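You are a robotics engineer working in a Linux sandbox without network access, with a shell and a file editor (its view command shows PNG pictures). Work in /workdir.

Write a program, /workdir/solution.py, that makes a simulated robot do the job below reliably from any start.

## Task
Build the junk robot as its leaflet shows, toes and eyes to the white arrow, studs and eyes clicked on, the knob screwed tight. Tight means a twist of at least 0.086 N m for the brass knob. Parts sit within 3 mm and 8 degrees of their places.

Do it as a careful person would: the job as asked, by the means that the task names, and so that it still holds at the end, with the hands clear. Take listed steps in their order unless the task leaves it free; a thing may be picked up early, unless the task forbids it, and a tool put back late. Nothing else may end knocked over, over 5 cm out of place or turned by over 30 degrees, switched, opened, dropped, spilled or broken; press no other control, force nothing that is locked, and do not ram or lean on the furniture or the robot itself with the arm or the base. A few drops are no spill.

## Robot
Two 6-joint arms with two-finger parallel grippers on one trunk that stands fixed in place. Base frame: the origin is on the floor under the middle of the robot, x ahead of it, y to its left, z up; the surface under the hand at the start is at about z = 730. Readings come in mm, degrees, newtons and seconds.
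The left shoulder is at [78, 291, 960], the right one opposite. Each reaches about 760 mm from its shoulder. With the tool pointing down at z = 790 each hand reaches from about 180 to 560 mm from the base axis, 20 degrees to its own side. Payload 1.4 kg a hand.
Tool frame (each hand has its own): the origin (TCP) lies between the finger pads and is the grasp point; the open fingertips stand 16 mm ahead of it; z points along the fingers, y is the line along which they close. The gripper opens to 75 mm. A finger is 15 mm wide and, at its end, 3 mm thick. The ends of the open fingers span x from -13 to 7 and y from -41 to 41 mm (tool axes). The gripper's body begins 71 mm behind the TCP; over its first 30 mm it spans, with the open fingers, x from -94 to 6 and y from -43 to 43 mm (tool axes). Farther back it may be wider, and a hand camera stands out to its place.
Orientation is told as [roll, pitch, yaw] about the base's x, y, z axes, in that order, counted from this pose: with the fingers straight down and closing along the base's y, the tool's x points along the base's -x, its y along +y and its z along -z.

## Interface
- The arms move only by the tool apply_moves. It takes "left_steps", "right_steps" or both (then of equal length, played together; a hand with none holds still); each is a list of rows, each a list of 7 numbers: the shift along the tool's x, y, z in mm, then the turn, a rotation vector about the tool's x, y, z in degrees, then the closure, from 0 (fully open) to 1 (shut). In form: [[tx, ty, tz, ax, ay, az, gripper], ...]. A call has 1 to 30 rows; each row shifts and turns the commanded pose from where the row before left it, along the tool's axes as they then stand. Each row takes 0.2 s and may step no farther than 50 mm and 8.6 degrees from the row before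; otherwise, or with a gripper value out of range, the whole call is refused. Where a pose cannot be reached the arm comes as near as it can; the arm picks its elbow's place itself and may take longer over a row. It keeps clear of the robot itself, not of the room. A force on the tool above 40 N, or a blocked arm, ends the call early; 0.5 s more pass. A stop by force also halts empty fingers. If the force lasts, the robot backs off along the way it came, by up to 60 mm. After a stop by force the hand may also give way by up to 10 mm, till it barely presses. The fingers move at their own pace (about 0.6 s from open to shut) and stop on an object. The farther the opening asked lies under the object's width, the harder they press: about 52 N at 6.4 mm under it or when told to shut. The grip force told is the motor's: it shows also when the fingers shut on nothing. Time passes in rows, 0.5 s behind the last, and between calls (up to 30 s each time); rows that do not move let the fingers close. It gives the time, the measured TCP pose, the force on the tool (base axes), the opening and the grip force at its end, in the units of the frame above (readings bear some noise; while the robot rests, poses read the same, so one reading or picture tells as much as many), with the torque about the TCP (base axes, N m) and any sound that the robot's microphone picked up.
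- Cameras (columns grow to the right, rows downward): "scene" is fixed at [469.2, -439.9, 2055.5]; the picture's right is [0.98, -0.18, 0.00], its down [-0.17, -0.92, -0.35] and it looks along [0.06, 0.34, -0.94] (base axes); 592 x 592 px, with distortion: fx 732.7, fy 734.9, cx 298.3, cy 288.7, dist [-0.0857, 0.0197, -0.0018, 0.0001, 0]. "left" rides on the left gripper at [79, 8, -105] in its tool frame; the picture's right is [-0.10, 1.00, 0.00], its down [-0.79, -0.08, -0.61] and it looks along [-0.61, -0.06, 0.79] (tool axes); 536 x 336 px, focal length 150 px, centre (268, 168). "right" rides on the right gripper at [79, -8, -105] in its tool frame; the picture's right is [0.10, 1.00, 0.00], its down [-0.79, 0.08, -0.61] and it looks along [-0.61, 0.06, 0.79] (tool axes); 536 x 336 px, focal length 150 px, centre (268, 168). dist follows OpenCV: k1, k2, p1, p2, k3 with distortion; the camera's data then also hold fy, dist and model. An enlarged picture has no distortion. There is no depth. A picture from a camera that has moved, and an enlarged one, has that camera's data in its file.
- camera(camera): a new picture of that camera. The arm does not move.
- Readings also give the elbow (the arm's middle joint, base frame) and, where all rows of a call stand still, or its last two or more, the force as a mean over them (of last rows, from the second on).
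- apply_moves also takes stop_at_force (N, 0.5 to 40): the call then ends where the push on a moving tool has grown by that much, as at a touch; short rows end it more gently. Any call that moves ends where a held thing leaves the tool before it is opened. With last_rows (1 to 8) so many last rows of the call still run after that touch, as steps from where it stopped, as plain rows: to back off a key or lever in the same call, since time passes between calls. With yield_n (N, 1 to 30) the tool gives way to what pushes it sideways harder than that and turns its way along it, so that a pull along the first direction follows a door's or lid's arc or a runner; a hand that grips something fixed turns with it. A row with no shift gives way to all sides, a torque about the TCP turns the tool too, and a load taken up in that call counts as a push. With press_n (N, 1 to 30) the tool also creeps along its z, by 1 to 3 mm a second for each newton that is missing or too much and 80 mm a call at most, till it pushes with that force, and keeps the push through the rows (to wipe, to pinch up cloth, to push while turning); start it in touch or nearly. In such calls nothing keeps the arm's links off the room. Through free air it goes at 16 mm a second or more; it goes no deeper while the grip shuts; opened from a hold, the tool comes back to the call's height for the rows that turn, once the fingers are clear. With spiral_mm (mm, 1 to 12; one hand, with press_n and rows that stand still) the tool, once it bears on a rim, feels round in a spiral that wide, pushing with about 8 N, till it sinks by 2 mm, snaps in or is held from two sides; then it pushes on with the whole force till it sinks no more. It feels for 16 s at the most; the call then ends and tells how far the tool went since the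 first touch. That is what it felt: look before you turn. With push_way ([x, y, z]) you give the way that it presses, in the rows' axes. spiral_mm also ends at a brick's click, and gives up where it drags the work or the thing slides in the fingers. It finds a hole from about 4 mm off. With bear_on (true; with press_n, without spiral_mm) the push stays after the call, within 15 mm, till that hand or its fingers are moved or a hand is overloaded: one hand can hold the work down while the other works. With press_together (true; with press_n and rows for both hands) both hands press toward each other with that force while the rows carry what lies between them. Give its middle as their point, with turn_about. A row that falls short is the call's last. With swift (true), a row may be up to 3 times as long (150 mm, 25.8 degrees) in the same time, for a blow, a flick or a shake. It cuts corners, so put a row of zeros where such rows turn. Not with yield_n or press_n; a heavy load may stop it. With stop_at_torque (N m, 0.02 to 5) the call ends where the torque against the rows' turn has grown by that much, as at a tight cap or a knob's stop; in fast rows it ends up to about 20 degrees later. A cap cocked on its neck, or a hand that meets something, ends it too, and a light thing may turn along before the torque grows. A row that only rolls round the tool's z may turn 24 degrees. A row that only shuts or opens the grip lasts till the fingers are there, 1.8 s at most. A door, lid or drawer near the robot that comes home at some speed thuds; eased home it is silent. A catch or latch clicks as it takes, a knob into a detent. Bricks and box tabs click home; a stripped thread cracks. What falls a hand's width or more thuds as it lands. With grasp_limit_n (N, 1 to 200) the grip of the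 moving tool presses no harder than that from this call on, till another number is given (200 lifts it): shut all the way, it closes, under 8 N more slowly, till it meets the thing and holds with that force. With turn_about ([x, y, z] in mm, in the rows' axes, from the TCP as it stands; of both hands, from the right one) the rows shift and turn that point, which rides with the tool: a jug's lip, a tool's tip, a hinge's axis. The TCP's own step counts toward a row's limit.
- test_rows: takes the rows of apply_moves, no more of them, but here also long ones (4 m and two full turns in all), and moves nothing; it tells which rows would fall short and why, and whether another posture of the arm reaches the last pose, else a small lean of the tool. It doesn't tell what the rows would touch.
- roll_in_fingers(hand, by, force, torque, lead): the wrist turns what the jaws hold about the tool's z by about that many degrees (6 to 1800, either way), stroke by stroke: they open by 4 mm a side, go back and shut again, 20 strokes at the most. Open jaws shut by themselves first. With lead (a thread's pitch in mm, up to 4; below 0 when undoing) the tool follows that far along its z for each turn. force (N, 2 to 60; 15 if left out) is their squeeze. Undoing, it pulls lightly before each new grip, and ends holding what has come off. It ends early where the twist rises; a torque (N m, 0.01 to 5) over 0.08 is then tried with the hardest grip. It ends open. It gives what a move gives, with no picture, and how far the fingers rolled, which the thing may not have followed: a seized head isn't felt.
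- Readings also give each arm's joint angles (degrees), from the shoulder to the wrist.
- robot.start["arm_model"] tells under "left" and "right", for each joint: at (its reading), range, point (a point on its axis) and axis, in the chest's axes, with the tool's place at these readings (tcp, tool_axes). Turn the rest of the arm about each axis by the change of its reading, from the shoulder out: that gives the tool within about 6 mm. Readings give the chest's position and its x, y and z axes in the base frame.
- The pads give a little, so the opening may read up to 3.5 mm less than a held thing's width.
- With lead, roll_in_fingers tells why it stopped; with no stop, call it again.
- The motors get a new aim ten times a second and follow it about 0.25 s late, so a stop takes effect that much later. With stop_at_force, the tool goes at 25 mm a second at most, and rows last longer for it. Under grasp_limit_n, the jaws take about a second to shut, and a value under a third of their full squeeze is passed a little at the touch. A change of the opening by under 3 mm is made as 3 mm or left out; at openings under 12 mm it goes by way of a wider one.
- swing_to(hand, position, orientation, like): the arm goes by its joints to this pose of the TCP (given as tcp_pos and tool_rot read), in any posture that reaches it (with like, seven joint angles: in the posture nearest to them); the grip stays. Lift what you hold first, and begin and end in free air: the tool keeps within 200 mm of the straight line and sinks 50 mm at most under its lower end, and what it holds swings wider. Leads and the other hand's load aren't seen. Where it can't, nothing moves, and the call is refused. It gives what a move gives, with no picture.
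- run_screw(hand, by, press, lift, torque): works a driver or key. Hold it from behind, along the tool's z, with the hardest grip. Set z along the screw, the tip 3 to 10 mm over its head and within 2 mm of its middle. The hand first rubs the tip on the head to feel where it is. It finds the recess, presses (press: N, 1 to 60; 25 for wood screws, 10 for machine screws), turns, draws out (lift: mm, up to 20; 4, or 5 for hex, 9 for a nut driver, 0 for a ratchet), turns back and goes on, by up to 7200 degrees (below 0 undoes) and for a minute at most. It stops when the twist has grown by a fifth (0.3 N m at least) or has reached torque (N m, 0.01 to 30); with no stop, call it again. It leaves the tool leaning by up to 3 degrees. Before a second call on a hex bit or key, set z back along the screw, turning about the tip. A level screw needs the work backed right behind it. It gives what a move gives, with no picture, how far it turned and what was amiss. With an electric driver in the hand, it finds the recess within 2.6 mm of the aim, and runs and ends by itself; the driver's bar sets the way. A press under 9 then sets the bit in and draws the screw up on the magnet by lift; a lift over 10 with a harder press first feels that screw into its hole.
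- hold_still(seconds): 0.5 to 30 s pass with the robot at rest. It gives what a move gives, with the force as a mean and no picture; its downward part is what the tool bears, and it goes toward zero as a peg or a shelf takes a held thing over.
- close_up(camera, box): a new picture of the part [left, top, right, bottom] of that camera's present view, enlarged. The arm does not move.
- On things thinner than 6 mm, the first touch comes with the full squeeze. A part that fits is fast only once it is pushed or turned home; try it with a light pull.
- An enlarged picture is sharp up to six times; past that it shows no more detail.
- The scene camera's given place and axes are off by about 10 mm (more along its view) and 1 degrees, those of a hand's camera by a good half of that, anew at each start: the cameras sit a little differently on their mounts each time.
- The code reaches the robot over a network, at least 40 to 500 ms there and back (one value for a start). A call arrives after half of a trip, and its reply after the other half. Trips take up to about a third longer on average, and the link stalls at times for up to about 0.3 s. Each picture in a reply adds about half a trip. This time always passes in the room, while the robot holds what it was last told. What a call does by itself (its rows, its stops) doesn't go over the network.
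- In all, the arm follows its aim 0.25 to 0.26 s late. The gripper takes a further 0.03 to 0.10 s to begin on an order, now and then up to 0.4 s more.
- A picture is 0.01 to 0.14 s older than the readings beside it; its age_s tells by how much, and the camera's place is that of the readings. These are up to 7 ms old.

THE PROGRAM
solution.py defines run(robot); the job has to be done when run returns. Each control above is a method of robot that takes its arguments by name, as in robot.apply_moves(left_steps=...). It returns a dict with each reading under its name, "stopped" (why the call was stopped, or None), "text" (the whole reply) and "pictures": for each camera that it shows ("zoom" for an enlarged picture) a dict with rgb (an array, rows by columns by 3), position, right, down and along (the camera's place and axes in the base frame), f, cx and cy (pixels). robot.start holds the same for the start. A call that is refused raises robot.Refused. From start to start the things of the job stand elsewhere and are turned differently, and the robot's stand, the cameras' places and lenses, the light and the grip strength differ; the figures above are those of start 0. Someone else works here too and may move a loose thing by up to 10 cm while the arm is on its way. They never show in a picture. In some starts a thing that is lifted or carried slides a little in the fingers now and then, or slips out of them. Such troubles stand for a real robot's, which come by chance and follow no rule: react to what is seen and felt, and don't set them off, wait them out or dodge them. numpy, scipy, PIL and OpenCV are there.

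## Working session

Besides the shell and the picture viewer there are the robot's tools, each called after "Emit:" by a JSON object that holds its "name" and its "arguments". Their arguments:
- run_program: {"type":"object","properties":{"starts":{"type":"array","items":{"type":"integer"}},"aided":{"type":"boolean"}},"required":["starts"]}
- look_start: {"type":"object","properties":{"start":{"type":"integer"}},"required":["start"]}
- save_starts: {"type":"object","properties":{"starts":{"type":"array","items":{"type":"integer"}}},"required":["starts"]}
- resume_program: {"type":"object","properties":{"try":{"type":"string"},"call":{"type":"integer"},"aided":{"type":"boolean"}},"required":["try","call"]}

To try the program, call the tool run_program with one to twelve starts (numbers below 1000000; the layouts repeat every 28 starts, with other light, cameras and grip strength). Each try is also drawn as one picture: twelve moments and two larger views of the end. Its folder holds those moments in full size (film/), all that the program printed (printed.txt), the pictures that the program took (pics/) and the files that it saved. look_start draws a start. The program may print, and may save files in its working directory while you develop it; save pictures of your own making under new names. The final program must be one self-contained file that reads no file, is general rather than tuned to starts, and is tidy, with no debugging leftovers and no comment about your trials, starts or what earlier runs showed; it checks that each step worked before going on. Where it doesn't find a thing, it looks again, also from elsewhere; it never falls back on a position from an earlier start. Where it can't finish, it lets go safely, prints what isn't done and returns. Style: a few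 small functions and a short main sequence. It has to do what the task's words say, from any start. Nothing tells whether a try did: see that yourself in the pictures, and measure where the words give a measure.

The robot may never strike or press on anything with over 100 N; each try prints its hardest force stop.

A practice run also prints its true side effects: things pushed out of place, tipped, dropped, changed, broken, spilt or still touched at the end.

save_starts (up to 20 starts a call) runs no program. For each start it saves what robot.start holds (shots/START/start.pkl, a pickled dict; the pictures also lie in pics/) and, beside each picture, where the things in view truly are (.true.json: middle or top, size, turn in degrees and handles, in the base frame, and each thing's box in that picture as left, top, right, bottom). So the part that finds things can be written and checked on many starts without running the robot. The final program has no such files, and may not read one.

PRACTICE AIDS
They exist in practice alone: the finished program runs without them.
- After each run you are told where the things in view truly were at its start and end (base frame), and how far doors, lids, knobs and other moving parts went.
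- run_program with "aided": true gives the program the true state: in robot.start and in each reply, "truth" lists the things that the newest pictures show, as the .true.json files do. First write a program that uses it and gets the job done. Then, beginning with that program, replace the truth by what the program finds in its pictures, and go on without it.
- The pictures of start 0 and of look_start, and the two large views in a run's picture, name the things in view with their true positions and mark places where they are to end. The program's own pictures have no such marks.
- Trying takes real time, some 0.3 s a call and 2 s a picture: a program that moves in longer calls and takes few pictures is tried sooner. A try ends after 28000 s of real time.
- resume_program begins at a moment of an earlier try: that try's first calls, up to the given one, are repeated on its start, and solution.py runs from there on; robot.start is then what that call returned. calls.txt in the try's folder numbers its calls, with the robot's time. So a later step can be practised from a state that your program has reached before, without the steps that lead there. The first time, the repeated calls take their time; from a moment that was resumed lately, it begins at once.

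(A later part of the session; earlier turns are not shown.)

```bash
cd /workdir/dev/src; cat 2_shape.py 3_parts.py 4_vision.py
```

```text
# ---------------------------------------------------------------- shapes

def lathe(*profile, at=(0, 0, 0), along=Z, sides=None):
    """Corners of a round piece with the profile (radius, height), ..."""
    sides = sides or 4 * int(2 * np.sqrt(round(max(r for r, h in profile))) + 1)
    t = np.arange(sides) * 2 * np.pi / sides
    ring = np.c_[np.cos(t), np.sin(t), 0 * t] @ rot(np.cross(Z, along) * np.pi / 2).T
    return np.vstack([r * ring + h * along for r, h in profile]) + at


def box(x, y, z, bevel=0.0):
    """Corners of a box with the given spans."""
    corners = np.array([[a, b, c] for a in x for b in y for c in z], float)
    inward = np.sign(corners.mean(0) - corners) * bevel
    return np.vstack([corners + inward * (1 - keep) for keep in EYE]) if bevel else corners


class Piece:
    """A convex solid of one colour."""

    def __init__(self, colour, corners):
        self.colour, self.hull = colour, ConvexHull(corners)
        self.corners = self.hull.points
        self.planes = np.unique(self.hull.equations.round(5), axis=0)
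        self.centre = (self.corners.max(0) + self.corners.min(0)) / 2
        self.half, self.radius = np.ptp(self.corners, axis=0) / 2, norm(self.corners - self.centre).max()

    def distance(self, points):
        return (points @ self.planes[:, :3].T + self.planes[:, 3]).max(1)

    def edges(self, step):
        """Rows of point, tangent and the normals of the two faces that meet there."""
        hull, normal = self.hull, self.hull.equations[:, :3]
        f, k = np.nonzero(hull.neighbors > np.arange(len(normal))[:, None])
        g = hull.neighbors[f, k]
        a, b = (self.corners[hull.simplices[f, (k + i) % 3]] for i in (1, 2))
        count = np.ceil(norm(b - a) / step).astype(int) * ((normal[f] * normal[g]).sum(1) < 1 - 1e-6)
        e = np.repeat(np.arange(len(f)), count)
        t = (np.arange(len(e)) - (np.cumsum(count) - count)[e] + 0.5) / count[e]
        return np.c_[a[e] + (b - a)[e] * t[:, None], unit(b - a)[e], normal[f[e]], normal[g[e]]]

    def skin(self, step):
        """Rows of point and normal, spread over the surface."""
        faces = self.corners[self.hull.simplices]
        area = norm(np.cross(faces[:, 1] - faces[:, 0], faces[:, 2] - faces[:, 0])) / 2
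        f = RANDOM.choice(len(area), int(area.sum() / step ** 2) + 1, p=area / area.sum())
        share = RANDOM.dirichlet([1, 1, 1], len(f))
        return np.c_[(faces[f] * share[..., None]).sum(1), self.hull.equations[f, :3]]


class Shape:
    """A union of convex pieces, with samples of its edges and its surface."""

    def __init__(self, *pieces, step=1.0, crease=0.5, berth=0.0):
        self.pieces, self.crease, self.berth = [Piece(*p) for p in pieces], crease, berth
        self.colours = np.array([COLOURS[p.colour] for p in self.pieces])
        self.edges = self.outside([p.edges(step) for p in self.pieces])
        self.skin = self.outside([p.skin(1.5 * step) for p in self.pieces])
        self.corners = np.vstack([p.corners for p in self.pieces])
        self.centre = (self.corners.max(0) + self.corners.min(0)) / 2
        self.radius = norm(self.corners - self.centre).max()
        points = np.vstack([self.edges[:, :3], self.skin[:, :3]])
        self.cloud = points[np.unique(points // (4 * step), axis=0, return_index=True)[1]]

    def outside(self, samples):
        rows = np.vstack([np.c_[s, np.full(len(s), k)] for k, s in enumerate(samples)])
        for piece in self.pieces:
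            rows = rows[piece.distance(rows[:, :3]) > -0.02]
        return RANDOM.permutation(rows)

    def hides(self, eye, rays, lengths):
        """Which of the rays from the eye meet the shape before their end."""
        hidden = np.zeros(len(rays), bool)
        for piece in self.pieces:
            i = np.flatnonzero(passes(eye, rays, lengths, piece.centre, piece.radius) & ~hidden)
            if len(i):
                slope = rays[i] @ piece.planes[:, :3].T + 1e-12
                t = -(piece.planes[:, :3] @ eye + piece.planes[:, 3] + 0.04) / slope
                enter, leave = np.where(slope < 0, t, -1e9).max(1), np.where(slope > 0, t, 1e9).min(1)
                hidden[i] = (enter < leave) & (enter < lengths[i]) & (enter > 0)
        return hidden


def passes(eye, rays, lengths, centre, radius):
    t = rays @ (centre - eye)
    return ((centre - eye) @ (centre - eye) - t * t < radius ** 2) & (t - radius < lengths) & (t + radius > 0)


class Body:
    """A shape (or a camera) at a pose, which is None while unknown. It moves along with its carrier."""

    def __init__(self, shape, T):
        self.shape, self.local, self.carrier = shape, T, None

    @property
    def T(self):
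        return self.carrier.T @ self.local if self.carrier else self.local

    @T.setter
    def T(self, T):
        self.local = inv(self.carrier.T) @ T if self.carrier else T

    @property
    def centre(self):
        return apply(self.T, self.shape.centre)

    def attach(self, carrier):
        T, self.carrier = self.T, carrier
        self.T = T

    def rides(self, other):
        return self is other or bool(self.carrier) and self.carrier.rides(other)


def clearance(movers, obstacles, enough=15.0):
    """The least distance between two sets of bodies, less their berths; never more than enough."""
    centres = np.array([b.centre for b in obstacles])
    radii = np.array([b.shape.radius + b.shape.berth for b in obstacles])
    for a in movers:
        for n in np.flatnonzero(norm(centres - a.centre) - radii < a.shape.radius + a.shape.berth + enough):
            small, large = sorted((a, obstacles[n]), key=lambda b: b.shape.radius)
            points, berth = apply(inv(large.T) @ small.T, small.shape.cloud), small.shape.berth + large.shape.berth
            for piece in large.shape.pieces:
                near = points[(abs(points - piece.centre) < piece.half + enough + berth).all(1)]
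                if len(near):
                    enough = min(enough, piece.distance(near).min() - berth)
    return enough
# Red over green and blue over green (as logarithms, the board being neutral), their slack, least and most brightness.
COLOURS = {"teal": (-0.45, -0.03, 0.07, -1.4, -0.1), "steel": (0.02, -0.04, 0.06, -1.2, 0.8),
           "brass": (0.2, -0.62, 0.06, -1.3, 0.7), "copper": (0.5, -0.45, 0.06, -1.3, 0.6),
           "blue": (-0.36, 0.38, 0.1, -1.4, 0.3), "iron": (0.08, -0.055, 0.035, -1.4, -0.4),
           "white": (0.035, -0.065, 0.025, -0.6, 0.8), "cream": (0.05, -0.13, 0.025, -0.9, 0.7),
           "wood": (0.18, -0.27, 0.04, -1.0, 0.5), "red": (0.82, -0.04, 0.08, -1.5, 0.2),
           "dark": (0, 0, 9, -9, -0.6), "finger": (0.02, -0.04, 0.1, -9, -0.3), "any": (0, 0, 9, -9, 9)}


class Kind(Shape):
    """A sort of part. Its origin is the mouth of its hole, its z runs up the hole, its front is -y.

    rests: the ways in which it can lie; grips: where the fingers can take it, as (point, width, bearings of closing);
    plain: it has no front; swing: by how many degrees it may be turned on its peg when it is let go.
    """

    def __init__(self, name, *pieces, rests=(0, 90, 180), grips=(), plain=True, ends_alike=False, swing=0):
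        super().__init__(*pieces)
        self.name, self.grips, self.plain, self.ends_alike = name, grips, plain, ends_alike
        self.swing = 180 if plain else swing
        self.rests = [rot(np.multiply(r if np.ndim(r) else r * Y, DEG)) for r in rests]


def bore(radius, height):
    return "dark", lathe((radius, -0.1), (radius, height + 0.1), sides=16)


def pin(colour, radius, start, end, **where):
    return colour, lathe((radius, start), (radius, end - 1.5), (radius - 1, end), sides=12, **where)


def cog(colour, radius, hole):
    tooth = np.array([[x, s * w, z] for x, w in ((radius - 3.3, 1.9), (radius, 1.05)) for s in (1, -1) for z in (0, 2.95)])
    return [(colour, lathe((8, 1), (8, 11.2), (7.2, 12))), (colour, lathe((radius - 2.8, 0), (radius - 2.8, 3))),
            bore(hole, 12), *[(colour, tooth @ rot(Z * k * np.pi / 7)) for k in range(14)]]


ALL_ROUND = None
STAND = Kind("iron stand", ("iron", lathe((62, 0), (62, 7.7), (54.8, 15.9))),
             ("white", [[x, y, z] for x, y in ((-7.1, -40), (7.1, -40), (0, -50.2)) for z in (15.9, 16.1)]),
             *[pin("steel", 3, 15, 98.2, at=(x, 0, 0)) for x in (-19, 19)],
             rests=[0], grips=[((0, 0, 34), 44, [0]), ((0, 0, 139), 45.8, [90])], plain=False)
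SHOE = Kind("copper shoe", ("copper", lathe((11.6, 0), (12, 0.4), (12, 11.2), (11.1, 12.1))),
            ("copper", np.vstack([box((-11.5, 11.5), (-15, -7), (0, 10), 1.4)] + [
                lathe((8.5, 0), (10.5, 2), (10.5, 8.5), (9.1, 10), at=(x, -22.9, 0)) for x in (-1.8, 1.8)])),
            bore(3.3, 12.1), rests=(0, 90, -90, 180), plain=False,
            grips=[((0, -12, 6), 24, [0]), ((0, 0, 6), 24, [-15, 15]), ((0, -10.7, 5.5), 45.4, [80, 90, 100])])
REEL = Kind("red reel", ("red", lathe((12.35, 1), (12.35, 31))), ("wood", lathe((12.95, 0), (12.95, 2.5))),
            ("wood", lathe((12.95, 29.5), (12.95, 32))), bore(3.3, 32),
            rests=(0, 90), grips=[((0, 0, 20), 26, ALL_ROUND)], ends_alike=True)
CHINA = Kind("china bead", ("cream", lathe((8.05, 0), (10.55, 2), (10.95, 5), (10.95, 9), (10.55, 12), (8.05, 14))),
             ("any", bore(3.3, 14)[1]), rests=(0, 90), grips=[((0, 0, 7), 22, ALL_ROUND)], ends_alike=True)
TIN = Kind("tea tin", ("teal", box((-36.9, 36.9), (-22, 22), (0, 61))),
           ("steel", box((-37.9, 37.9), (-22.9, 22.9), (60.1, 69.9), 1)), pin("steel", 3, 68, 164.4),
           pin("brass", 2.5, 20, 37, at=(0, 0, 42), along=-Y),
           *[pin("brass", 2.5, 35, 57, at=(0, 0, 49), along=s * X) for s in (1, -1)],
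           *[pin("brass", 2.5, 68, 77, at=(x, 0, 0)) for x in (-29, 29)],
           rests=(0, 90 * X, -75 * X), grips=[((0, 0, 110), 6, ALL_ROUND)], plain=False)
STUD = Kind("shoulder stud", ("brass", lathe((7.45, 0), (7.45, 7.9), (6.5, 9.9), (3.8, 11.5), (0.5, 12))), bore(2.8, 5),
            grips=[((0, 0, 5), 15, ALL_ROUND)])
COG = Kind("red cog", *cog("red", 16, 2.8), rests=(0, 135, 180),
           grips=[((0, 0, 9), 16, ALL_ROUND), ((0, 0, 1), 32, ALL_ROUND)])
LIMB = Kind("spring arm", ("brass", lathe((7.9, 0), (8.7, 0.8), (8.7, 11.2), (7.9, 12))),
            ("any", lathe((4.6, 7), (4.6, 56), at=(0, 0, 6), along=-Y)), bore(2.8, 12),
            ("brass", box((-8.2, 8.2), (-64, -55.2), (0, 12), 0.8)),
            *[("brass", box((s * 8, s * 5.3), (-76, -63), (1.8, 10.2), 0.6)) for s in (1, -1)],
            rests=(0, 90), plain=False, ends_alike=True, swing=90,
            grips=[((0, 0, 6), 17.4, [0, -20, 20, -40, 40]), ((0, -66, 6), 16.4, [0]), ((0, -30, 6), 9.2, [0])])
COLLAR = Kind("collar cog", *cog("brass", 16.95, 3.3), rests=(0, 135, 180),
              grips=[((0, 0, 9), 16, ALL_ROUND), ((0, 0, 1), 34, ALL_ROUND)])
HEAD = Kind("spice tin", ("cream", box((-25, 25), (-18, 18), (0, 36), 0.4)), ("any", bore(3.3, 36)[1]),
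            *[pin("brass", 2.5, 17, 25, at=(x, 0, 23), along=-Y) for x in (-12.5, 12.5)],
            rests=(0, 90, -90, 180, -90 * X), plain=False,
            grips=[((0, 0, 24), 50, [0]), ((0, 0, 36), 36, [90]), ((0, 0, 28), 61, [-36, 36])])
EYEBALL = Kind("eye", ("white", lathe((9.5, 0), (9.5, 9), (8.5, 10))),
               ("dark", lathe((4.9, 9), (4.9, 10.1), (4.5, 10.8))), bore(2.8, 5), grips=[((0, 0, 5), 19, ALL_ROUND)])
DOME = Kind("bell dome", ("copper", lathe((21.95, 0), (21.95, 9.9), (18.75, 16.3), (12.95, 20.6), (5, 22))), bore(3.3, 22),
            rests=(0, 180), grips=[((0, 0, 6), 44, ALL_ROUND)])
BLUE = Kind("blue bead", ("blue", lathe((7.05, 0), (8.7, 1.6), (9.45, 4.5), (9.45, 9.5), (8.7, 12.4), (7.05, 14))),
            bore(3.3, 14), rests=(0, 90), grips=[((0, 0, 7), 19, ALL_ROUND)], ends_alike=True)
KNOB = Kind("brass knob", ("brass", lathe((8, 4.5), (12.7, 8.3), (12.7, 16.2), (11.4, 19), (5, 21.3), (0.5, 22))),
            ("brass", lathe((6.95, 0), (6.95, 7))), bore(3.3, 5),
            rests=(0, 55, 90, 165), grips=[((0, 0, 12.5), 25.5, ALL_ROUND)])

FINGER = Shape(("finger", [[6, 0, 16], [-7, 0, 16], [5, 2.8, 16], [-6, 1.5, 16],
                           [6, 1.8, -60], [-74.3, 1.8, -60], [5, 16.3, -60], [-73.3, 3.3, -60]]),
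               ("finger", [[5, 3, -2], [-15, 1.5, -2], [5.3, 3.7, -2], [4.8, 28, -60], [5, 3, -60], [-70, 3, -60]]),
               ("finger", [[x, y, z] for x, z, thick in ((-45, -27, 3), (-95, -60, 8), (-95, -70, 8), (-20, -62, 26),
                                                         (5, -70, 28), (0, -27, 5)) for y in (2, thick)]),
               crease=-1)
HAND = Shape(("finger", box((-95, 7), (-44, 44), (-101, -69))),
             ("finger", box((-76, -12), (-32, 32), (-200, -100), 8)), step=3, berth=5)
LENS = Shape(("finger", box((-12, 12), (-12, 12), (-16, 0))), step=1, berth=9)
STALK = Shape(("finger", box((-15, 65), (-10, 10), (-122, -104))), step=2, berth=5)
WRIST = Shape(("finger", box((-32, 106), (-40, 40), (-35, 85), 12)), step=3, berth=8)
FOREARM = Shape(("finger", box((-35, 280), (-40, 40), (-10, 95), 15)), step=4, berth=8)
UPPER_ARM = Shape(("finger", box((-35, 35), (-42, 42), (-35, 300), 15)), step=4, berth=8)
BOARD_LEVEL = 742
BOARD = Shape(("any", box((-250, 250), (-165, 165), (-12, 0))), step=4)
TABLE = Shape(("any", box((-900, 900), (-900, 900), (-90, -12))), step=50)
SURROUNDS = Shape(("any", [[x, y, z] for x in (-270, 330) for y, z in ((185, -12), (400, -12), (260, 290))]),
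                  ("any", box((420, 900), (-900, 900), (-12, 900))), step=50, berth=5)
TRUNK = Shape(("finger", box((-200, 135), (-400, 400), (800, 900))), step=20, berth=8)
# ---------------------------------------------------------------- fitting shapes to pictures

def spread(shift_mm, turn_deg):
    return np.r_[np.broadcast_to(shift_mm, 3), np.broadcast_to(turn_deg, 3) * DEG]


def spread_in(T, shift_mm, turn_deg):
    """The covariance of a spread that is given along the axes of T."""
    axes = block_diag(T[:3, :3], T[:3, :3]) * spread(shift_mm, turn_deg)
    return axes @ axes.T


def flat(shift_mm, turn_deg):
    return spread([shift_mm, shift_mm, 0.001], [0.001, 0.001, turn_deg])


class View:
    """An enlarged picture and the camera that took it."""

    def __init__(self, picture, camera):
        self.rgb, self.f, self.camera = picture["rgb"], picture["f"], camera
        self.middle = np.array([picture["cx"], picture["cy"]]) - 0.5
        self.size = np.array(self.rgb.shape[1::-1])
        self.smooth = cv2.GaussianBlur(self.rgb.astype(np.float32), (0, 0), 0.7)

    def pixels(self, points):
        c = apply(inv(self.camera.T), points)
        return c[..., :2] / np.maximum(c[..., 2:], 1) * self.f + self.middle

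    def colours(self, pixels):
        return cv2.remap(self.smooth, pixels.astype(np.float32), None, cv2.INTER_LINEAR,
                         borderMode=cv2.BORDER_REPLICATE) * self.camera.gain

    def inside(self, pixels, margin=3):
        return ((pixels > margin) & (pixels < self.size - 1 - margin)).all(-1)

    def covers(self, body):
        depth = apply(inv(self.camera.T), body.centre)[2] - body.shape.radius
        return depth < 10 or self.inside(self.pixels(body.centre), -1.5 * self.f * body.shape.radius / depth)


def tints(rgb):
    red, green, blue = np.moveaxis(np.log(rgb + 12), -1, 0)
    return red - green, blue - green, (red + green + blue) / 3 - np.float32(np.log(140))


def likeness(tint, colour):
    """From 0 to 1, how well tints go with an entry of COLOURS; glare may have paled them."""
    (a, b, light), (red, blue, slack, least, most) = tint, colour
    depth = np.clip((a * red + b * blue) / (red ** 2 + blue ** 2 + 1e-9), 0.9 - 6 * np.minimum(slack, 0.06), 1.3)
    off = ((a - depth * red) ** 2 + (b - depth * blue) ** 2) / slack ** 2
    return np.exp(-0.5 * (off + ((light - np.clip(light, least, most)) / 0.15) ** 2))


def visible(eye, points, bodies):
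    """Which points none of the bodies hide from the eye."""
    rays, lengths, seen = unit(points - eye), norm(points - eye), np.ones(len(points), bool)
    for body in bodies:
        i = np.flatnonzero(passes(eye, rays, lengths, body.centre, body.shape.radius) & seen)
        if len(i):
            seen[i] = ~body.shape.hides(apply(inv(body.T), eye), rays[i] @ body.T[:3, :3], lengths[i])
    return seen


def outline(view, body, others, most=250):
    """Points on a body's visible outline and creases: place, pixel, outward direction, piece."""
    eye, rows, R = view.camera.T[:3, 3], body.shape.edges, body.T[:3, :3]
    back = unit(apply(inv(body.T), eye) - rows[:, :3])
    f, g = (back * rows[:, 6:9]).sum(1), (back * rows[:, 9:12]).sum(1)
    sharp = (rows[:, 6:9] * rows[:, 9:12]).sum(1) < body.shape.crease
    rows = rows[(f * g < 0) | ((f > 0.15) & (g > 0.15) & sharp)]
    points = apply(body.T, rows[:, :3])
    pixels = view.pixels(points)
    i = np.flatnonzero(view.inside(pixels))
    i = i[np.sort(np.unique(pixels[i] // 2 @ [1, 4096], return_index=True)[1])[:2 * most]]
    i = i[visible(eye, points[i], {body, *others})][:most]
    rows, points, pixels = rows[i], points[i], pixels[i]
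    across = unit(view.pixels(points + 0.01 * rows[:, 3:6] @ R.T) - pixels)[:, ::-1] * [1, -1]
    out = view.pixels(points + 0.01 * (rows[:, 6:9] + rows[:, 9:12]) @ R.T) - pixels
    return points, pixels, across * np.sign((out * across).sum(1))[:, None], rows[:, -1].astype(int)


def contrast(a, b):
    """How much two colours differ; shading counts little."""
    d = a - b
    grey = d.mean(-1, keepdims=True)
    return norm(2 * (d - grey) + 0.6 * grey)


def edges_near(view, pixels, across, expected, reach):
    """Edges of the picture across each outline point: which point, offset in pixels, strength."""
    line = pixels[:, None] + across[:, None] * np.arange(-reach - 2, reach + 3)[:, None]
    side = across[:, None, ::-1] * [1, -1]
    left, right = view.colours(line - side), view.colours(line + side)
    colour = (left + right) / 2
    slope = np.maximum(contrast(colour[:, 2:], colour[:, :-2]) - contrast(left, right)[:, 1:-1], 0)
    a, b, c = slope[:, :-2], slope[:, 1:-1], slope[:, 2:]
    level = b / (colour[:, 2:-2].mean(2) + 25)
    i, k = np.nonzero((b >= a) & (b > c) & (level > 0.02))
    offset = k - reach + (a - c)[i, k] / (2 * (a - 2 * b + c)[i, k])
    inner, outer = (likeness(tints(colour[i, k + n]), expected[i].T) if len(i) else 0 for n in (0, 4))
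    vivid = norm(expected[i, :2]) > 0.25
    level = level[i, k] * (0.25 + 0.75 * inner) * (1 - 0.5 * outer * vivid)
    return i, offset, level / (level + 0.06) * (0.7 + 0.3 * inner)


def search(J, i, offset, strength, reach, covariance):
    """The change of poses, drawn from their spread, that lays most outline points on edges."""
    table = np.zeros((len(J), 2 * reach + 3), np.float32)
    table[i, np.rint(offset).astype(int) + reach + 1] = strength ** 2
    some = RANDOM.permutation(len(J))[:200]
    tries = RANDOM.standard_normal((1000, J.shape[1])) @ np.linalg.cholesky(covariance).T
    for blur in np.maximum(reach / np.array([4, 6, 9, 13, 20]), 0.8):
        wide = cv2.GaussianBlur(cv2.dilate(table[some], np.ones((1, 2 * int(blur) + 1))), (0, 1), blur)
        wide[:, [0, -1]] = 0
        column = np.clip(np.rint(tries @ J[some].T).astype(int) + reach + 1, 0, 2 * reach + 2)
        best = tries[np.argsort(-wide[np.arange(len(some)), column].sum(1))[:50]]
        a, b, c = best[RANDOM.integers(0, 50, (3, 950))]
        tries = np.vstack([best, a + 0.4 * (b - c)])
    return best[0]


def fit(views, bodies, free, others=(), reaches=(12, 5, 3)):
    """Move the free bodies and cameras until the outlines of the bodies lie on the pictures' edges.

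    free gives for each the spread of its shift and turn. Returns each body's share of matched outline.
    """
    covariance = block_diag(*[np.diag(np.square(s)) if np.ndim(s) == 1 else s for s in free.values()])
    prior, x = np.linalg.inv(covariance), np.zeros(len(covariance))
    before = [(b.local @ inv(b.T), b.T) for b in free]
    for reach in reaches:
        found, total = [], 0
        for view in views:
            for n, body in enumerate(bodies):
                points, pixels, across, piece = outline(view, body, [*bodies, *others]) if view.covers(body) else [[]] * 4
                if len(points) < 4:
                    continue
                c = apply(inv(view.camera.T), points)
                g = np.c_[across, -(across * c[:, :2]).sum(1) / c[:, 2]] * view.f / c[:, 2:] @ view.camera.T[:3, :3].T
                J = np.hstack([np.c_[g, np.cross(points - b.T[:3, 3], g)] * (body.rides(b) - (b is view.camera))
                               for b in free])
                i, offset, strength = edges_near(view, pixels, across, body.shape.colours[piece], reach)
                found.append((J, np.full(len(J), n), i + total, offset, strength))
                total += len(J)
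        if not found:
            return np.zeros(len(bodies))
        J, owner, i, offset, strength = map(np.concatenate, zip(*found))
        step = search(J, i, offset, strength, reach, covariance) if reach == reaches[0] > 6 else 0 * x
        for blur in np.geomspace(max(reach / 5, 1), max(reach / 12, 0.7), 6):
            pull = strength ** 2 * np.exp(-0.5 * ((offset - (J @ step)[i]) / blur) ** 2)
            weight = np.bincount(i, pull, total)
            aim = np.bincount(i, pull * offset, total) / (weight + 1e-12)
            weight = weight / (weight + 0.15)
            A = J.T * weight / (2 * blur) ** 2
            step = np.linalg.solve(A @ J + prior, A @ aim - prior @ x)
        x += step
        for b, (to_carrier, T), change in zip(free, before, x.reshape(-1, 6)):
            b.local = to_carrier @ twisted(T, change)
    return np.bincount(owner, weight, len(bodies)) / (np.bincount(owner, minlength=len(bodies)) + 5)


def surface(view, body, others, most=300):
    """Colours seen on a body's visible surface, and the piece of each."""
    eye, rows = view.camera.T[:3, 3], body.shape.skin
    rows = rows[(unit(apply(inv(body.T), eye) - rows[:, :3]) * rows[:, 3:6]).sum(1) > 0.25]
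    rows = rows[view.inside(view.pixels(apply(body.T, rows[:, :3])))][:most]
    rows = rows[visible(eye, apply(body.T, rows[:, :3]), {body, *others})]
    if not len(rows):
        return np.zeros((0, 3)), np.zeros(0, int)
    return view.colours(view.pixels(apply(body.T, rows[None, :, :3])))[0], rows[:, -1].astype(int)


def colour_match(views, body, others):
    """From 0 to 1, how well the pictures show a body's colours where it is thought to be."""
    colours, piece = map(np.concatenate, zip(*[surface(view, body, others) for view in views]))
    names = np.array([p.colour for p in body.shape.pieces])[piece]
    like = likeness(tints(colours), body.shape.colours[piece].T)
    groups = [like[names == name] for name in set(names) - {"any"}]
    return sum(g.sum() / np.sqrt(len(g)) for g in groups) / (sum(np.sqrt(len(g)) for g in groups) + 0.5)
```

```bash
cd /workdir/dev/src; cat 9a_plan.py 9d_job.py
```

```text
# ---------------------------------------------------------------- choosing grips

class Seat:
    """Where a part belongs: on which host, at what pose there, and how far its peg stands out from that."""

    def __init__(self, kind, host, place, peg, R=EYE):
        self.kind, self.host, self.local, self.peg, self.part = kind, host, pose(R, place), peg, None
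        self.level = R[2, 2] < 0.5
        self.turns = [(pose(rot(Z * spin * DEG)) @ about(kind.centre, Y * flip), 0 if kind.plain else abs(spin) / 140)
                      for spin in range(-kind.swing, kind.swing + 1, 15) for flip in (0, np.pi)[:1 + kind.ends_alike]]

    def at(self, out=0.0):
        """The part's pose when it is so far out along the peg."""
        return self.host.T @ self.local @ shift(Z * out)


class Grip:
    """One way for an arm to take a part: the tool's pose in the part's frame, and the width there."""

    def __init__(self, arm, local, width):
        self.arm, self.local, self.width = arm, local, width


def strain(q):
    """How unwelcome a posture is."""
    spare = leeway(q)
    return np.where(spare < 0, np.inf, np.exp(-abs(spare) / (6 * DEG)) + 0.15 * q[..., 4] ** 2 + 0.045 * q[..., 5] ** 2)


def tool_on(point, bearing, lean):
    """The tool's pose, in a part's frame, for taking it at a point."""
    R = rot(Z * (bearing + 90) * DEG) @ rot(-Y * lean * DEG) @ DOWN
    return pose(R, point - R @ [3 * -R[2, 0] - 0.5, 0, 11 if point[2] < 15 else 6])


@cache
def catalogue(kind):
    """All grips on a kind of part: tool poses, widths, and a number shared by those that differ only by its symmetry."""
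    entries, part = [], [Body(kind, np.eye(4))]
    for point, width, bearings in kind.grips:
        for bearing in [0] if bearings is ALL_ROUND else np.r_[bearings, np.add(bearings, 180)]:
            for lean in np.arange(-180, 180, 7.5):
                tools = (shift(Z * up) @ tool_on(point, bearing, lean) for up in (0, 2))
                tool = next((T for T in tools if clearance(fingers(T, width + 1) + [Body(HAND, T)], part, 1) > 0), None)
                spins = () if tool is None else np.arange(0, 360, 15) * DEG if bearings is ALL_ROUND else [0]
                entries += [(pose(rot(Z * spin)) @ tool, width, len(entries) + n * (not kind.plain))
                            for n, spin in enumerate(spins)]
    return [np.array(column) for column in zip(*entries)]


class Chances:
    """What each grip of the catalogue costs each arm on a part that lies at T, leaving aside what is around it."""

    def __init__(self, cell, kind, T):
        self.arms, self.T, (self.tools, self.widths, _) = cell.arms, T, catalogue(kind)
        upward = T[2] @ self.tools
        i = np.flatnonzero((abs(upward[:, 1]) < 0.55) & (upward[:, 2] < -0.45))
        tools, spans = T @ self.tools[i], np.ones((len(i), 1, 3))
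        spans[:, 0, 1] = self.widths[i] / 2 + 7
        tips = box((-7, 6), (-1, 1), (16,)) * spans @ tools[:, :3, :3].swapaxes(1, 2) + tools[:, None, :3, 3]
        self.lifts, self.costs = np.zeros(len(upward)), np.full((2, len(upward)), np.inf, np.float32)
        self.lifts[i] = lifts = (ground(cell, tips) + 1.8 - tips[..., 2]).max(1, initial=0)
        tools[:, 2, 3] += lifts
        for costs, arm in zip(self.costs, cell.arms):
            costs[i] = (0.7 * strain(arm.solve(tools)) + 0.3 * strain(arm.solve(shift(Z * 25) @ tools))
                        + 1.2 * (1 + tools[:, 2, 2]) + abs(tools[:, 2, 1]) + np.where(lifts < 5, 0.1 * lifts, np.inf))
        self.costs = (self.costs + 0.3 * (self.widths != self.widths[0])).ravel()

    def grip(self, n):
        side, n = divmod(n, len(self.tools))
        return Grip(self.arms[side], shift(self.T[2, :3] * self.lifts[n]) @ self.tools[n], self.widths[n])

    def ranked(self):
        return [(self.costs[n], self.grip(n)) for n in np.argsort(self.costs)[:np.isfinite(self.costs).sum()]]


def room(cell, grip, T, part, spare):
    """The clearance of an arm that has a part at T between its fingers, with spare mm of opening."""
    bodies = grip.arm.bodies(grip.arm.solve(T @ grip.local), grip.width + spare, False)
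    return clearance(bodies, cell.fixed + cell.resting(part), 9)


def crowding(cell, grip, T, part):
    """How unwelcome a grip is for what lies around it."""
    gaps = []
    for height in (0, 8, 25):
        gaps.append(room(cell, grip, shift(Z * height) @ T, part, 12))
        if gaps[-1] < len(gaps):
            return np.inf
    return 0.15 * (9 - gaps[1])


def seat_costs(arm, tools, seat):
    """What it costs an arm to seat a part with each of its turns and each of these grips, leaving aside what is around."""
    turns, extra = map(np.array, zip(*seat.turns))
    tip, tools = seat.at(seat.peg + 12), turns[:, None] @ tools
    askew = np.arcsin(unit(tip[:3, 3] - arm.shoulder) @ tip[:3, 2])
    strains = strain(arm.solve(tip @ tools.reshape(-1, 4, 4))).reshape(tools.shape[:2])
    return strains + 2 * (1 + tools[..., 2, 2]) ** 2 + 2 * askew ** 2 + extra[:, None] + norm(tools[..., :2, 3]) ** 2 / 1000


def mountings(cell, grip, part, seat):
    """The cheapest way to seat a part held so: cost, the part's turn on the seat, and how far out it is let go."""
    best, costs = (np.inf, None, None), seat_costs(grip.arm, grip.local, seat)[:, 0]
    fall = np.clip(seat.peg - 20, 0, 40)
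    for n in np.argsort(costs):
        if costs[n] >= min(best[0], 5):
            break
        turn, reached = seat.turns[n][0], np.inf
        for out in np.linspace(seat.peg + 12, 0, int(seat.peg / 15) + 3):
            T = seat.at(out) @ turn
            if leeway(grip.arm.solve(T @ grip.local)) < 0 or room(cell, grip, T, part, 6) < (3 if out and fall else 0.5):
                break
            reached = out
        if reached <= fall and costs[n] + reached / 30 < best[0]:
            best = costs[n] + reached / 30, turn, reached
    return best


def free_places(cell, part, count):
    """Poses in which a part could be laid on the board, clear of the others."""
    kind, places, others = part.shape, [], cell.resting(part)
    for _ in range(count * 10):
        R = rot(Z * RANDOM.uniform(0, 2 * np.pi)) @ rot(Y * np.pi * RANDOM.integers(1 + kind.ends_alike))
        if part.T[2, 2] < 0.5 and not kind.ends_alike:
            R = R @ kind.rests[RANDOM.integers(len(kind.rests))]
        spot = apply(cell.board.T, [*RANDOM.uniform(-1, 1, 2) * (BOARD.pieces[0].half[:2] - min(kind.radius, 45) - 8), 0])
        T = pose(R, spot - R @ kind.centre * [1, 1, 0] - Z * (kind.corners @ R[2]).min())
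        if len(places) < count and norm((spot - cell.stand.centre)[:2]) > 110 and clearance([Body(kind, T)], others) > 14:
            places.append(T)
    return places


def cheapest_chain(steps, finish):
    """The cheapest (place, grip) pairs that lead from place 0 to a finish: take, lay down, take, and so on."""
    levels = [finish]
    for _ in range(3 * (len(steps) > 1)):
        levels.append((steps[1:] + (steps[1:] + levels[-1]).min(1)[:, None]).min(0) + 0.8)
    hops = np.argmin([(steps[0] + level).min() for level in levels])
    chain = [(0, np.argmin(steps[0] + levels[hops]))]
    for level in levels[:hops][::-1]:
        place = 1 + np.argmin(steps[1:, chain[-1][1]] + (steps[1:] + level).min(1))
        chain += [(place, chain[-1][1]), (place, np.argmin(steps[place] + level))]
    return chain


def way_to_seat(cell, part, seat, places):
    """The cost of bringing a part to its seat, the first grip, and where that lays it down (None: on the seat)."""
    chances, (tools, _, sorts) = [Chances(cell, part.shape, T) for T in [part.T] + places], catalogue(part.shape)
    steps, sorts = np.float32([c.costs for c in chances]), np.r_[sorts, sorts + len(sorts)]
    finish = np.float32([seat_costs(arm, tools, seat).min(0) for arm in cell.arms]).ravel()
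    best, checked = (9.0, None, None), set()

    def cost():
        return sum(steps[pair] for pair in chain) + 0.4 * (len(chain) - 1) + finish[last]

    for attempt in range(400):
        chain = cheapest_chain(steps, finish)
        last = chain[-1][1]
        if cost() > best[0] - 0.1 - 0.005 * attempt:
            break
        for place, n in set(chain) - checked:
            extra = crowding(cell, chances[place].grip(n), chances[place].T, part)
            steps[place, n] += extra
            steps[place] += min(extra, 0.1) * (place > 0)
        if sorts[last] not in checked:
            finish[sorts == sorts[last]] = mountings(cell, chances[chain[-1][0]].grip(last), part, seat)[0]
        checked |= {*chain, sorts[last]}
        if cost() < best[0]:
            best = cost(), chances[0].grip(chain[0][1]), chances[chain[1][0]].T if len(chain) > 1 else None
    return best


def next_move(cell, seat):
    """Which part to take, by which grip (None: it has to be dragged), and where to lay it for a new grip."""
    loose = [part for part in cell.loose(seat.kind) if part.sure]
    if not loose:
        raise Trouble(f"no {seat.kind.name} is in sight")
    moves = [(*way_to_seat(cell, part, seat, []), part) for part in loose]
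    if min(move[0] - move[3].regrips for move in moves) > 2.2:
        moves += [(*way_to_seat(cell, part, seat, free_places(cell, part, 250)), part) for part in loose]
    cost, grip, T, part = min(moves, key=lambda move: move[0])
    log("  plan", cost)
    return part, grip, T


def way_aside(cell, part, holds):
    """The best of these grips (with their costs) for laying a part down in easy reach, and where."""
    places = np.array(free_places(cell, part, 250))
    far = sum(norm(places[:, :3, 3] - arm.shoulder) for arm in cell.arms) / 250 + 2 * (1 - abs(places[:, 2, 2]))
    far += angle(places[:, :3, 0], cell.stand.T[:3, 0]) * (part.shape is HEAD)
    far += 9 * (norm(places[:, :3, 3] - part.T[:3, 3]) < 80) * (not part.carrier)
    costs = np.array([cost + far + strain(grip.arm.solve(places @ grip.local)) for cost, grip in holds])
    for n in np.argsort(costs, axis=None)[:min(np.isfinite(costs).sum(), 300)]:
        grip, T = holds[n // len(places)][1], places[n % len(places)]
        if crowding(cell, grip, T, part) < 0.5:
            return grip, T
    raise Trouble(f"no free place for the {part.shape.name}")


def free_grips(cell, part, most):
    """Some grips, with their costs, that take a part where it lies."""
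    found = []
    for cost, grip in Chances(cell, part.shape, part.T).ranked():
        cost += crowding(cell, grip, part.T, part) if len(found) < most else np.inf
        found += [(cost, grip)] * int(cost < np.inf)
    return found


def best_drag(cell, part):
    """An arm and two tool poses between which a fingertip, set on a part, draws it to a better place; or None."""
    skin, corners, trials = apply(part.T, part.shape.skin[:, :3]), box((-6.5, 5.5), (-2.5, 2.5), (16,)), []
    for point in apply(part.T, [handle[0] for handle in part.shape.grips]):
        top = np.r_[point[:2], skin[norm((skin - point)[:, :2]) < 6, 2].max()]
        for arm in cell.arms * 600:
            bearing, (aside, way, roll) = heading(top - arm.shoulder), RANDOM.uniform(-1, 1, 3)
            lean = np.interp(norm((top - arm.shoulder)[:2]), [400, 740], [0, 64]) + RANDOM.uniform(-10, 10)
            R = rot(Z * (bearing + 0.3 * aside)) @ rot(-Y * lean * DEG) @ DOWN @ rot(Z * 1.3 * roll)
            start = pose(R, top - R @ corners[np.argmin(corners @ R[2])])
            pull = rot(Z * (bearing + 1.2 * way)) @ -X * RANDOM.uniform(25, 90)
            far = min(norm((top + pull - a.shoulder)[:2]) for a in cell.arms)
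            climbs = ground(cell, top + pull * 1.2) > max(ground(cell, top), top[2] - 10)
            cost = max(far - 630, 0) / 25 + norm(pull) / 100 + strain(arm.solve(start)) + strain(arm.solve(shift(pull) @ start))
            trials += [(cost, arm, start, pull)] * int(cost < np.inf and not climbs)
    for _, arm, start, pull in sorted(trials, key=lambda t: t[0])[:400]:
        if all(clearance(arm.bodies(arm.solve(shift(step) @ start), 0.1), cell.fixed + cell.resting(part), 3) >= 3
               and clearance([Body(part.shape, shift(step) @ part.T)], cell.resting(part), 1) > -3
               for step in np.linspace(0 * pull, pull, 5)):
            return arm, start, shift(pull) @ start
    return None


def best_turn(cell, seat):
    """By how much to turn the stand so that an arm works well at a seat."""
    stand, start, best = cell.stand, cell.stand.T, (np.inf, 0)
    point, width, bearings = seat.kind.grips[0]
    samples = [Grip(arm, tool_on(np.add(point, Z), bearing + back, lean), width) for arm in cell.arms for lean in (30, 42)
               for bearing in bearings or [0] for back in (0, 180)[:1 + bool(bearings)]]
    for turn in sorted(np.arange(-180, 180, 12) * DEG, key=abs):
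        bother = 0.6 * (turn != 0) + 0.3 * abs(turn)
        if bother + 0.3 < best[0]:
            stand.T = start @ pose(rot(Z * turn))
            costs = sorted(min(mountings(cell, grip, None, seat)[0], 3) for grip in samples)
            best = min(best, (bother + 0.7 * costs[0] + 0.3 * costs[1 + len(costs) // 12], turn))
    stand.T = start
    log("  best turn", best[0], best[1] / DEG)
    return best[1]


def turning_grip(cell, wanted):
    """The grip that turns the stand most of the wanted way, and how far that is: by its posts, later by the tin's lid."""
    stand, start, trials = cell.stand, cell.stand.T, []
    for cost, grip in Chances(cell, STAND, start).ranked():
        for turn in np.linspace(0, wanted, int(abs(wanted) / (12 * DEG)) + 2):
            stand.T = start @ pose(rot(Z * turn))
            effort = strain(grip.arm.solve(stand.T @ grip.local))
            if (grip.local[2, 3] > 100) != cell.tin.rides(stand) or effort == np.inf or room(cell, grip, stand.T, stand, 12) < 3:
                break
            trials += [(cost + effort + 2 * abs(wanted - turn), grip, turn)] * int(turn != 0)
    stand.T = start
    if not trials:
        raise Trouble("no grip that turns the stand")
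    return min(trials, key=lambda t: t[0])[1:]


def viewpoint(cell, arm, point, across, screens, work=()):
    """The worth of the best posture for seeing a point, square to a direction (None: from above), and that posture."""
    spots, obstacles = point + 7 * np.vstack([EYE, -EYE[:2], 0 * X]), [*cell.fixed, *cell.resting(), *work]
    best = -np.inf, None
    for n in range(1500):
        if n > 300 and best[1] is not None:
            break
        bearing = heading(point - arm.shoulder) + RANDOM.uniform(-1.2, 1.2)
        aside = rot(Z * bearing) @ Y * RANDOM.uniform(-90, 90)
        q = aiming(arm, point + aside, RANDOM.uniform(150, 300), bearing, RANDOM.uniform(-10, 95) * DEG,
                   RANDOM.uniform(5, 35) * DEG) if n else arm.q
        camera = arm.tool(q) @ arm.mount
        if leeway(q) < 0 or min(arm.tool(q)[2, 3], camera[2, 3]) < BOARD_LEVEL + 65:
            continue
        sight = point - camera[:3, 3]
        worth = min(-unit(sight)[2] if across is None else np.sin(angle(sight, across)), 0.85) - norm(sight) / 400 - (0.2 + 0.15 * strain(q)) * (n > 0)
        if worth + 1 > best[0] and angle(sight, camera[:3, 2]) < 40 * DEG:
            worth += visible(camera[:3, 3], spots, screens + arm.bodies(q)).mean()
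            if worth > best[0] and clearance(arm.bodies(q), obstacles, 20) >= 20:
                best = worth, q
    return best


def watch(cell, arm, worker, postures, point):
    """Bring an arm's camera to where it sees a point that the other arm works at, from another side."""
    own = point - (worker.tool(postures[0]) @ worker.mount)[:3, 3]
    work = [b for q in postures for b in worker.bodies(q)]
    q = viewpoint(cell, arm, point, own, cell.resting() + worker.bodies(postures[0], laden=False), work)[1]
    if q is None:
        raise Trouble("no place from which to watch")
    travel(cell, arm, q)


def leaflet(cell):
    """The seats, in the leaflet's order."""
    stand, tin, head, front = cell.stand, cell.tin, cell.head, rot(X * np.pi / 2)
    return [*[Seat(kind, stand, (x, 0, z), 98.2 - z) for kind, z in ((SHOE, 16), (REEL, 28), (CHINA, 60)) for x in (-19, 19)],
            Seat(TIN, stand, (0, 0, 74), 24.2),
            *[Seat(STUD, tin, (x, 0, 70), 7) for x in (-29, 29)],
            Seat(COG, tin, (0, -22, 42), 15, front),
            *[Seat(LIMB, tin, (37 * s, 0, 49), 20, rot(Z * s * np.pi / 2) @ front) for s in (-1, 1)],
            Seat(COLLAR, tin, (0, 0, 70), 94.4), Seat(HEAD, tin, (0, 0, 82), 82.4),
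            *[Seat(EYEBALL, head, (x, -18, 23), 7, front) for x in (-12.5, 12.5)],
            *[Seat(kind, tin, (0, 0, z), 164.4 - z) for kind, z in ((DOME, 118), (BLUE, 140), (KNOB, 154))]]
def snap(*a):
    pass
def get_ready(robot):
    cell = Cell(robot)
    find_board(cell)
    for arm in cell.arms:
        arm.resync()
        measure_mount(arm)
        park(cell, arm)
    align_scene(cell)
    for arm in cell.arms:
        calibrate(cell, arm)
        park(cell, arm)
    look_round(cell, [part.shape for part in cell.parts])
    return cell
```

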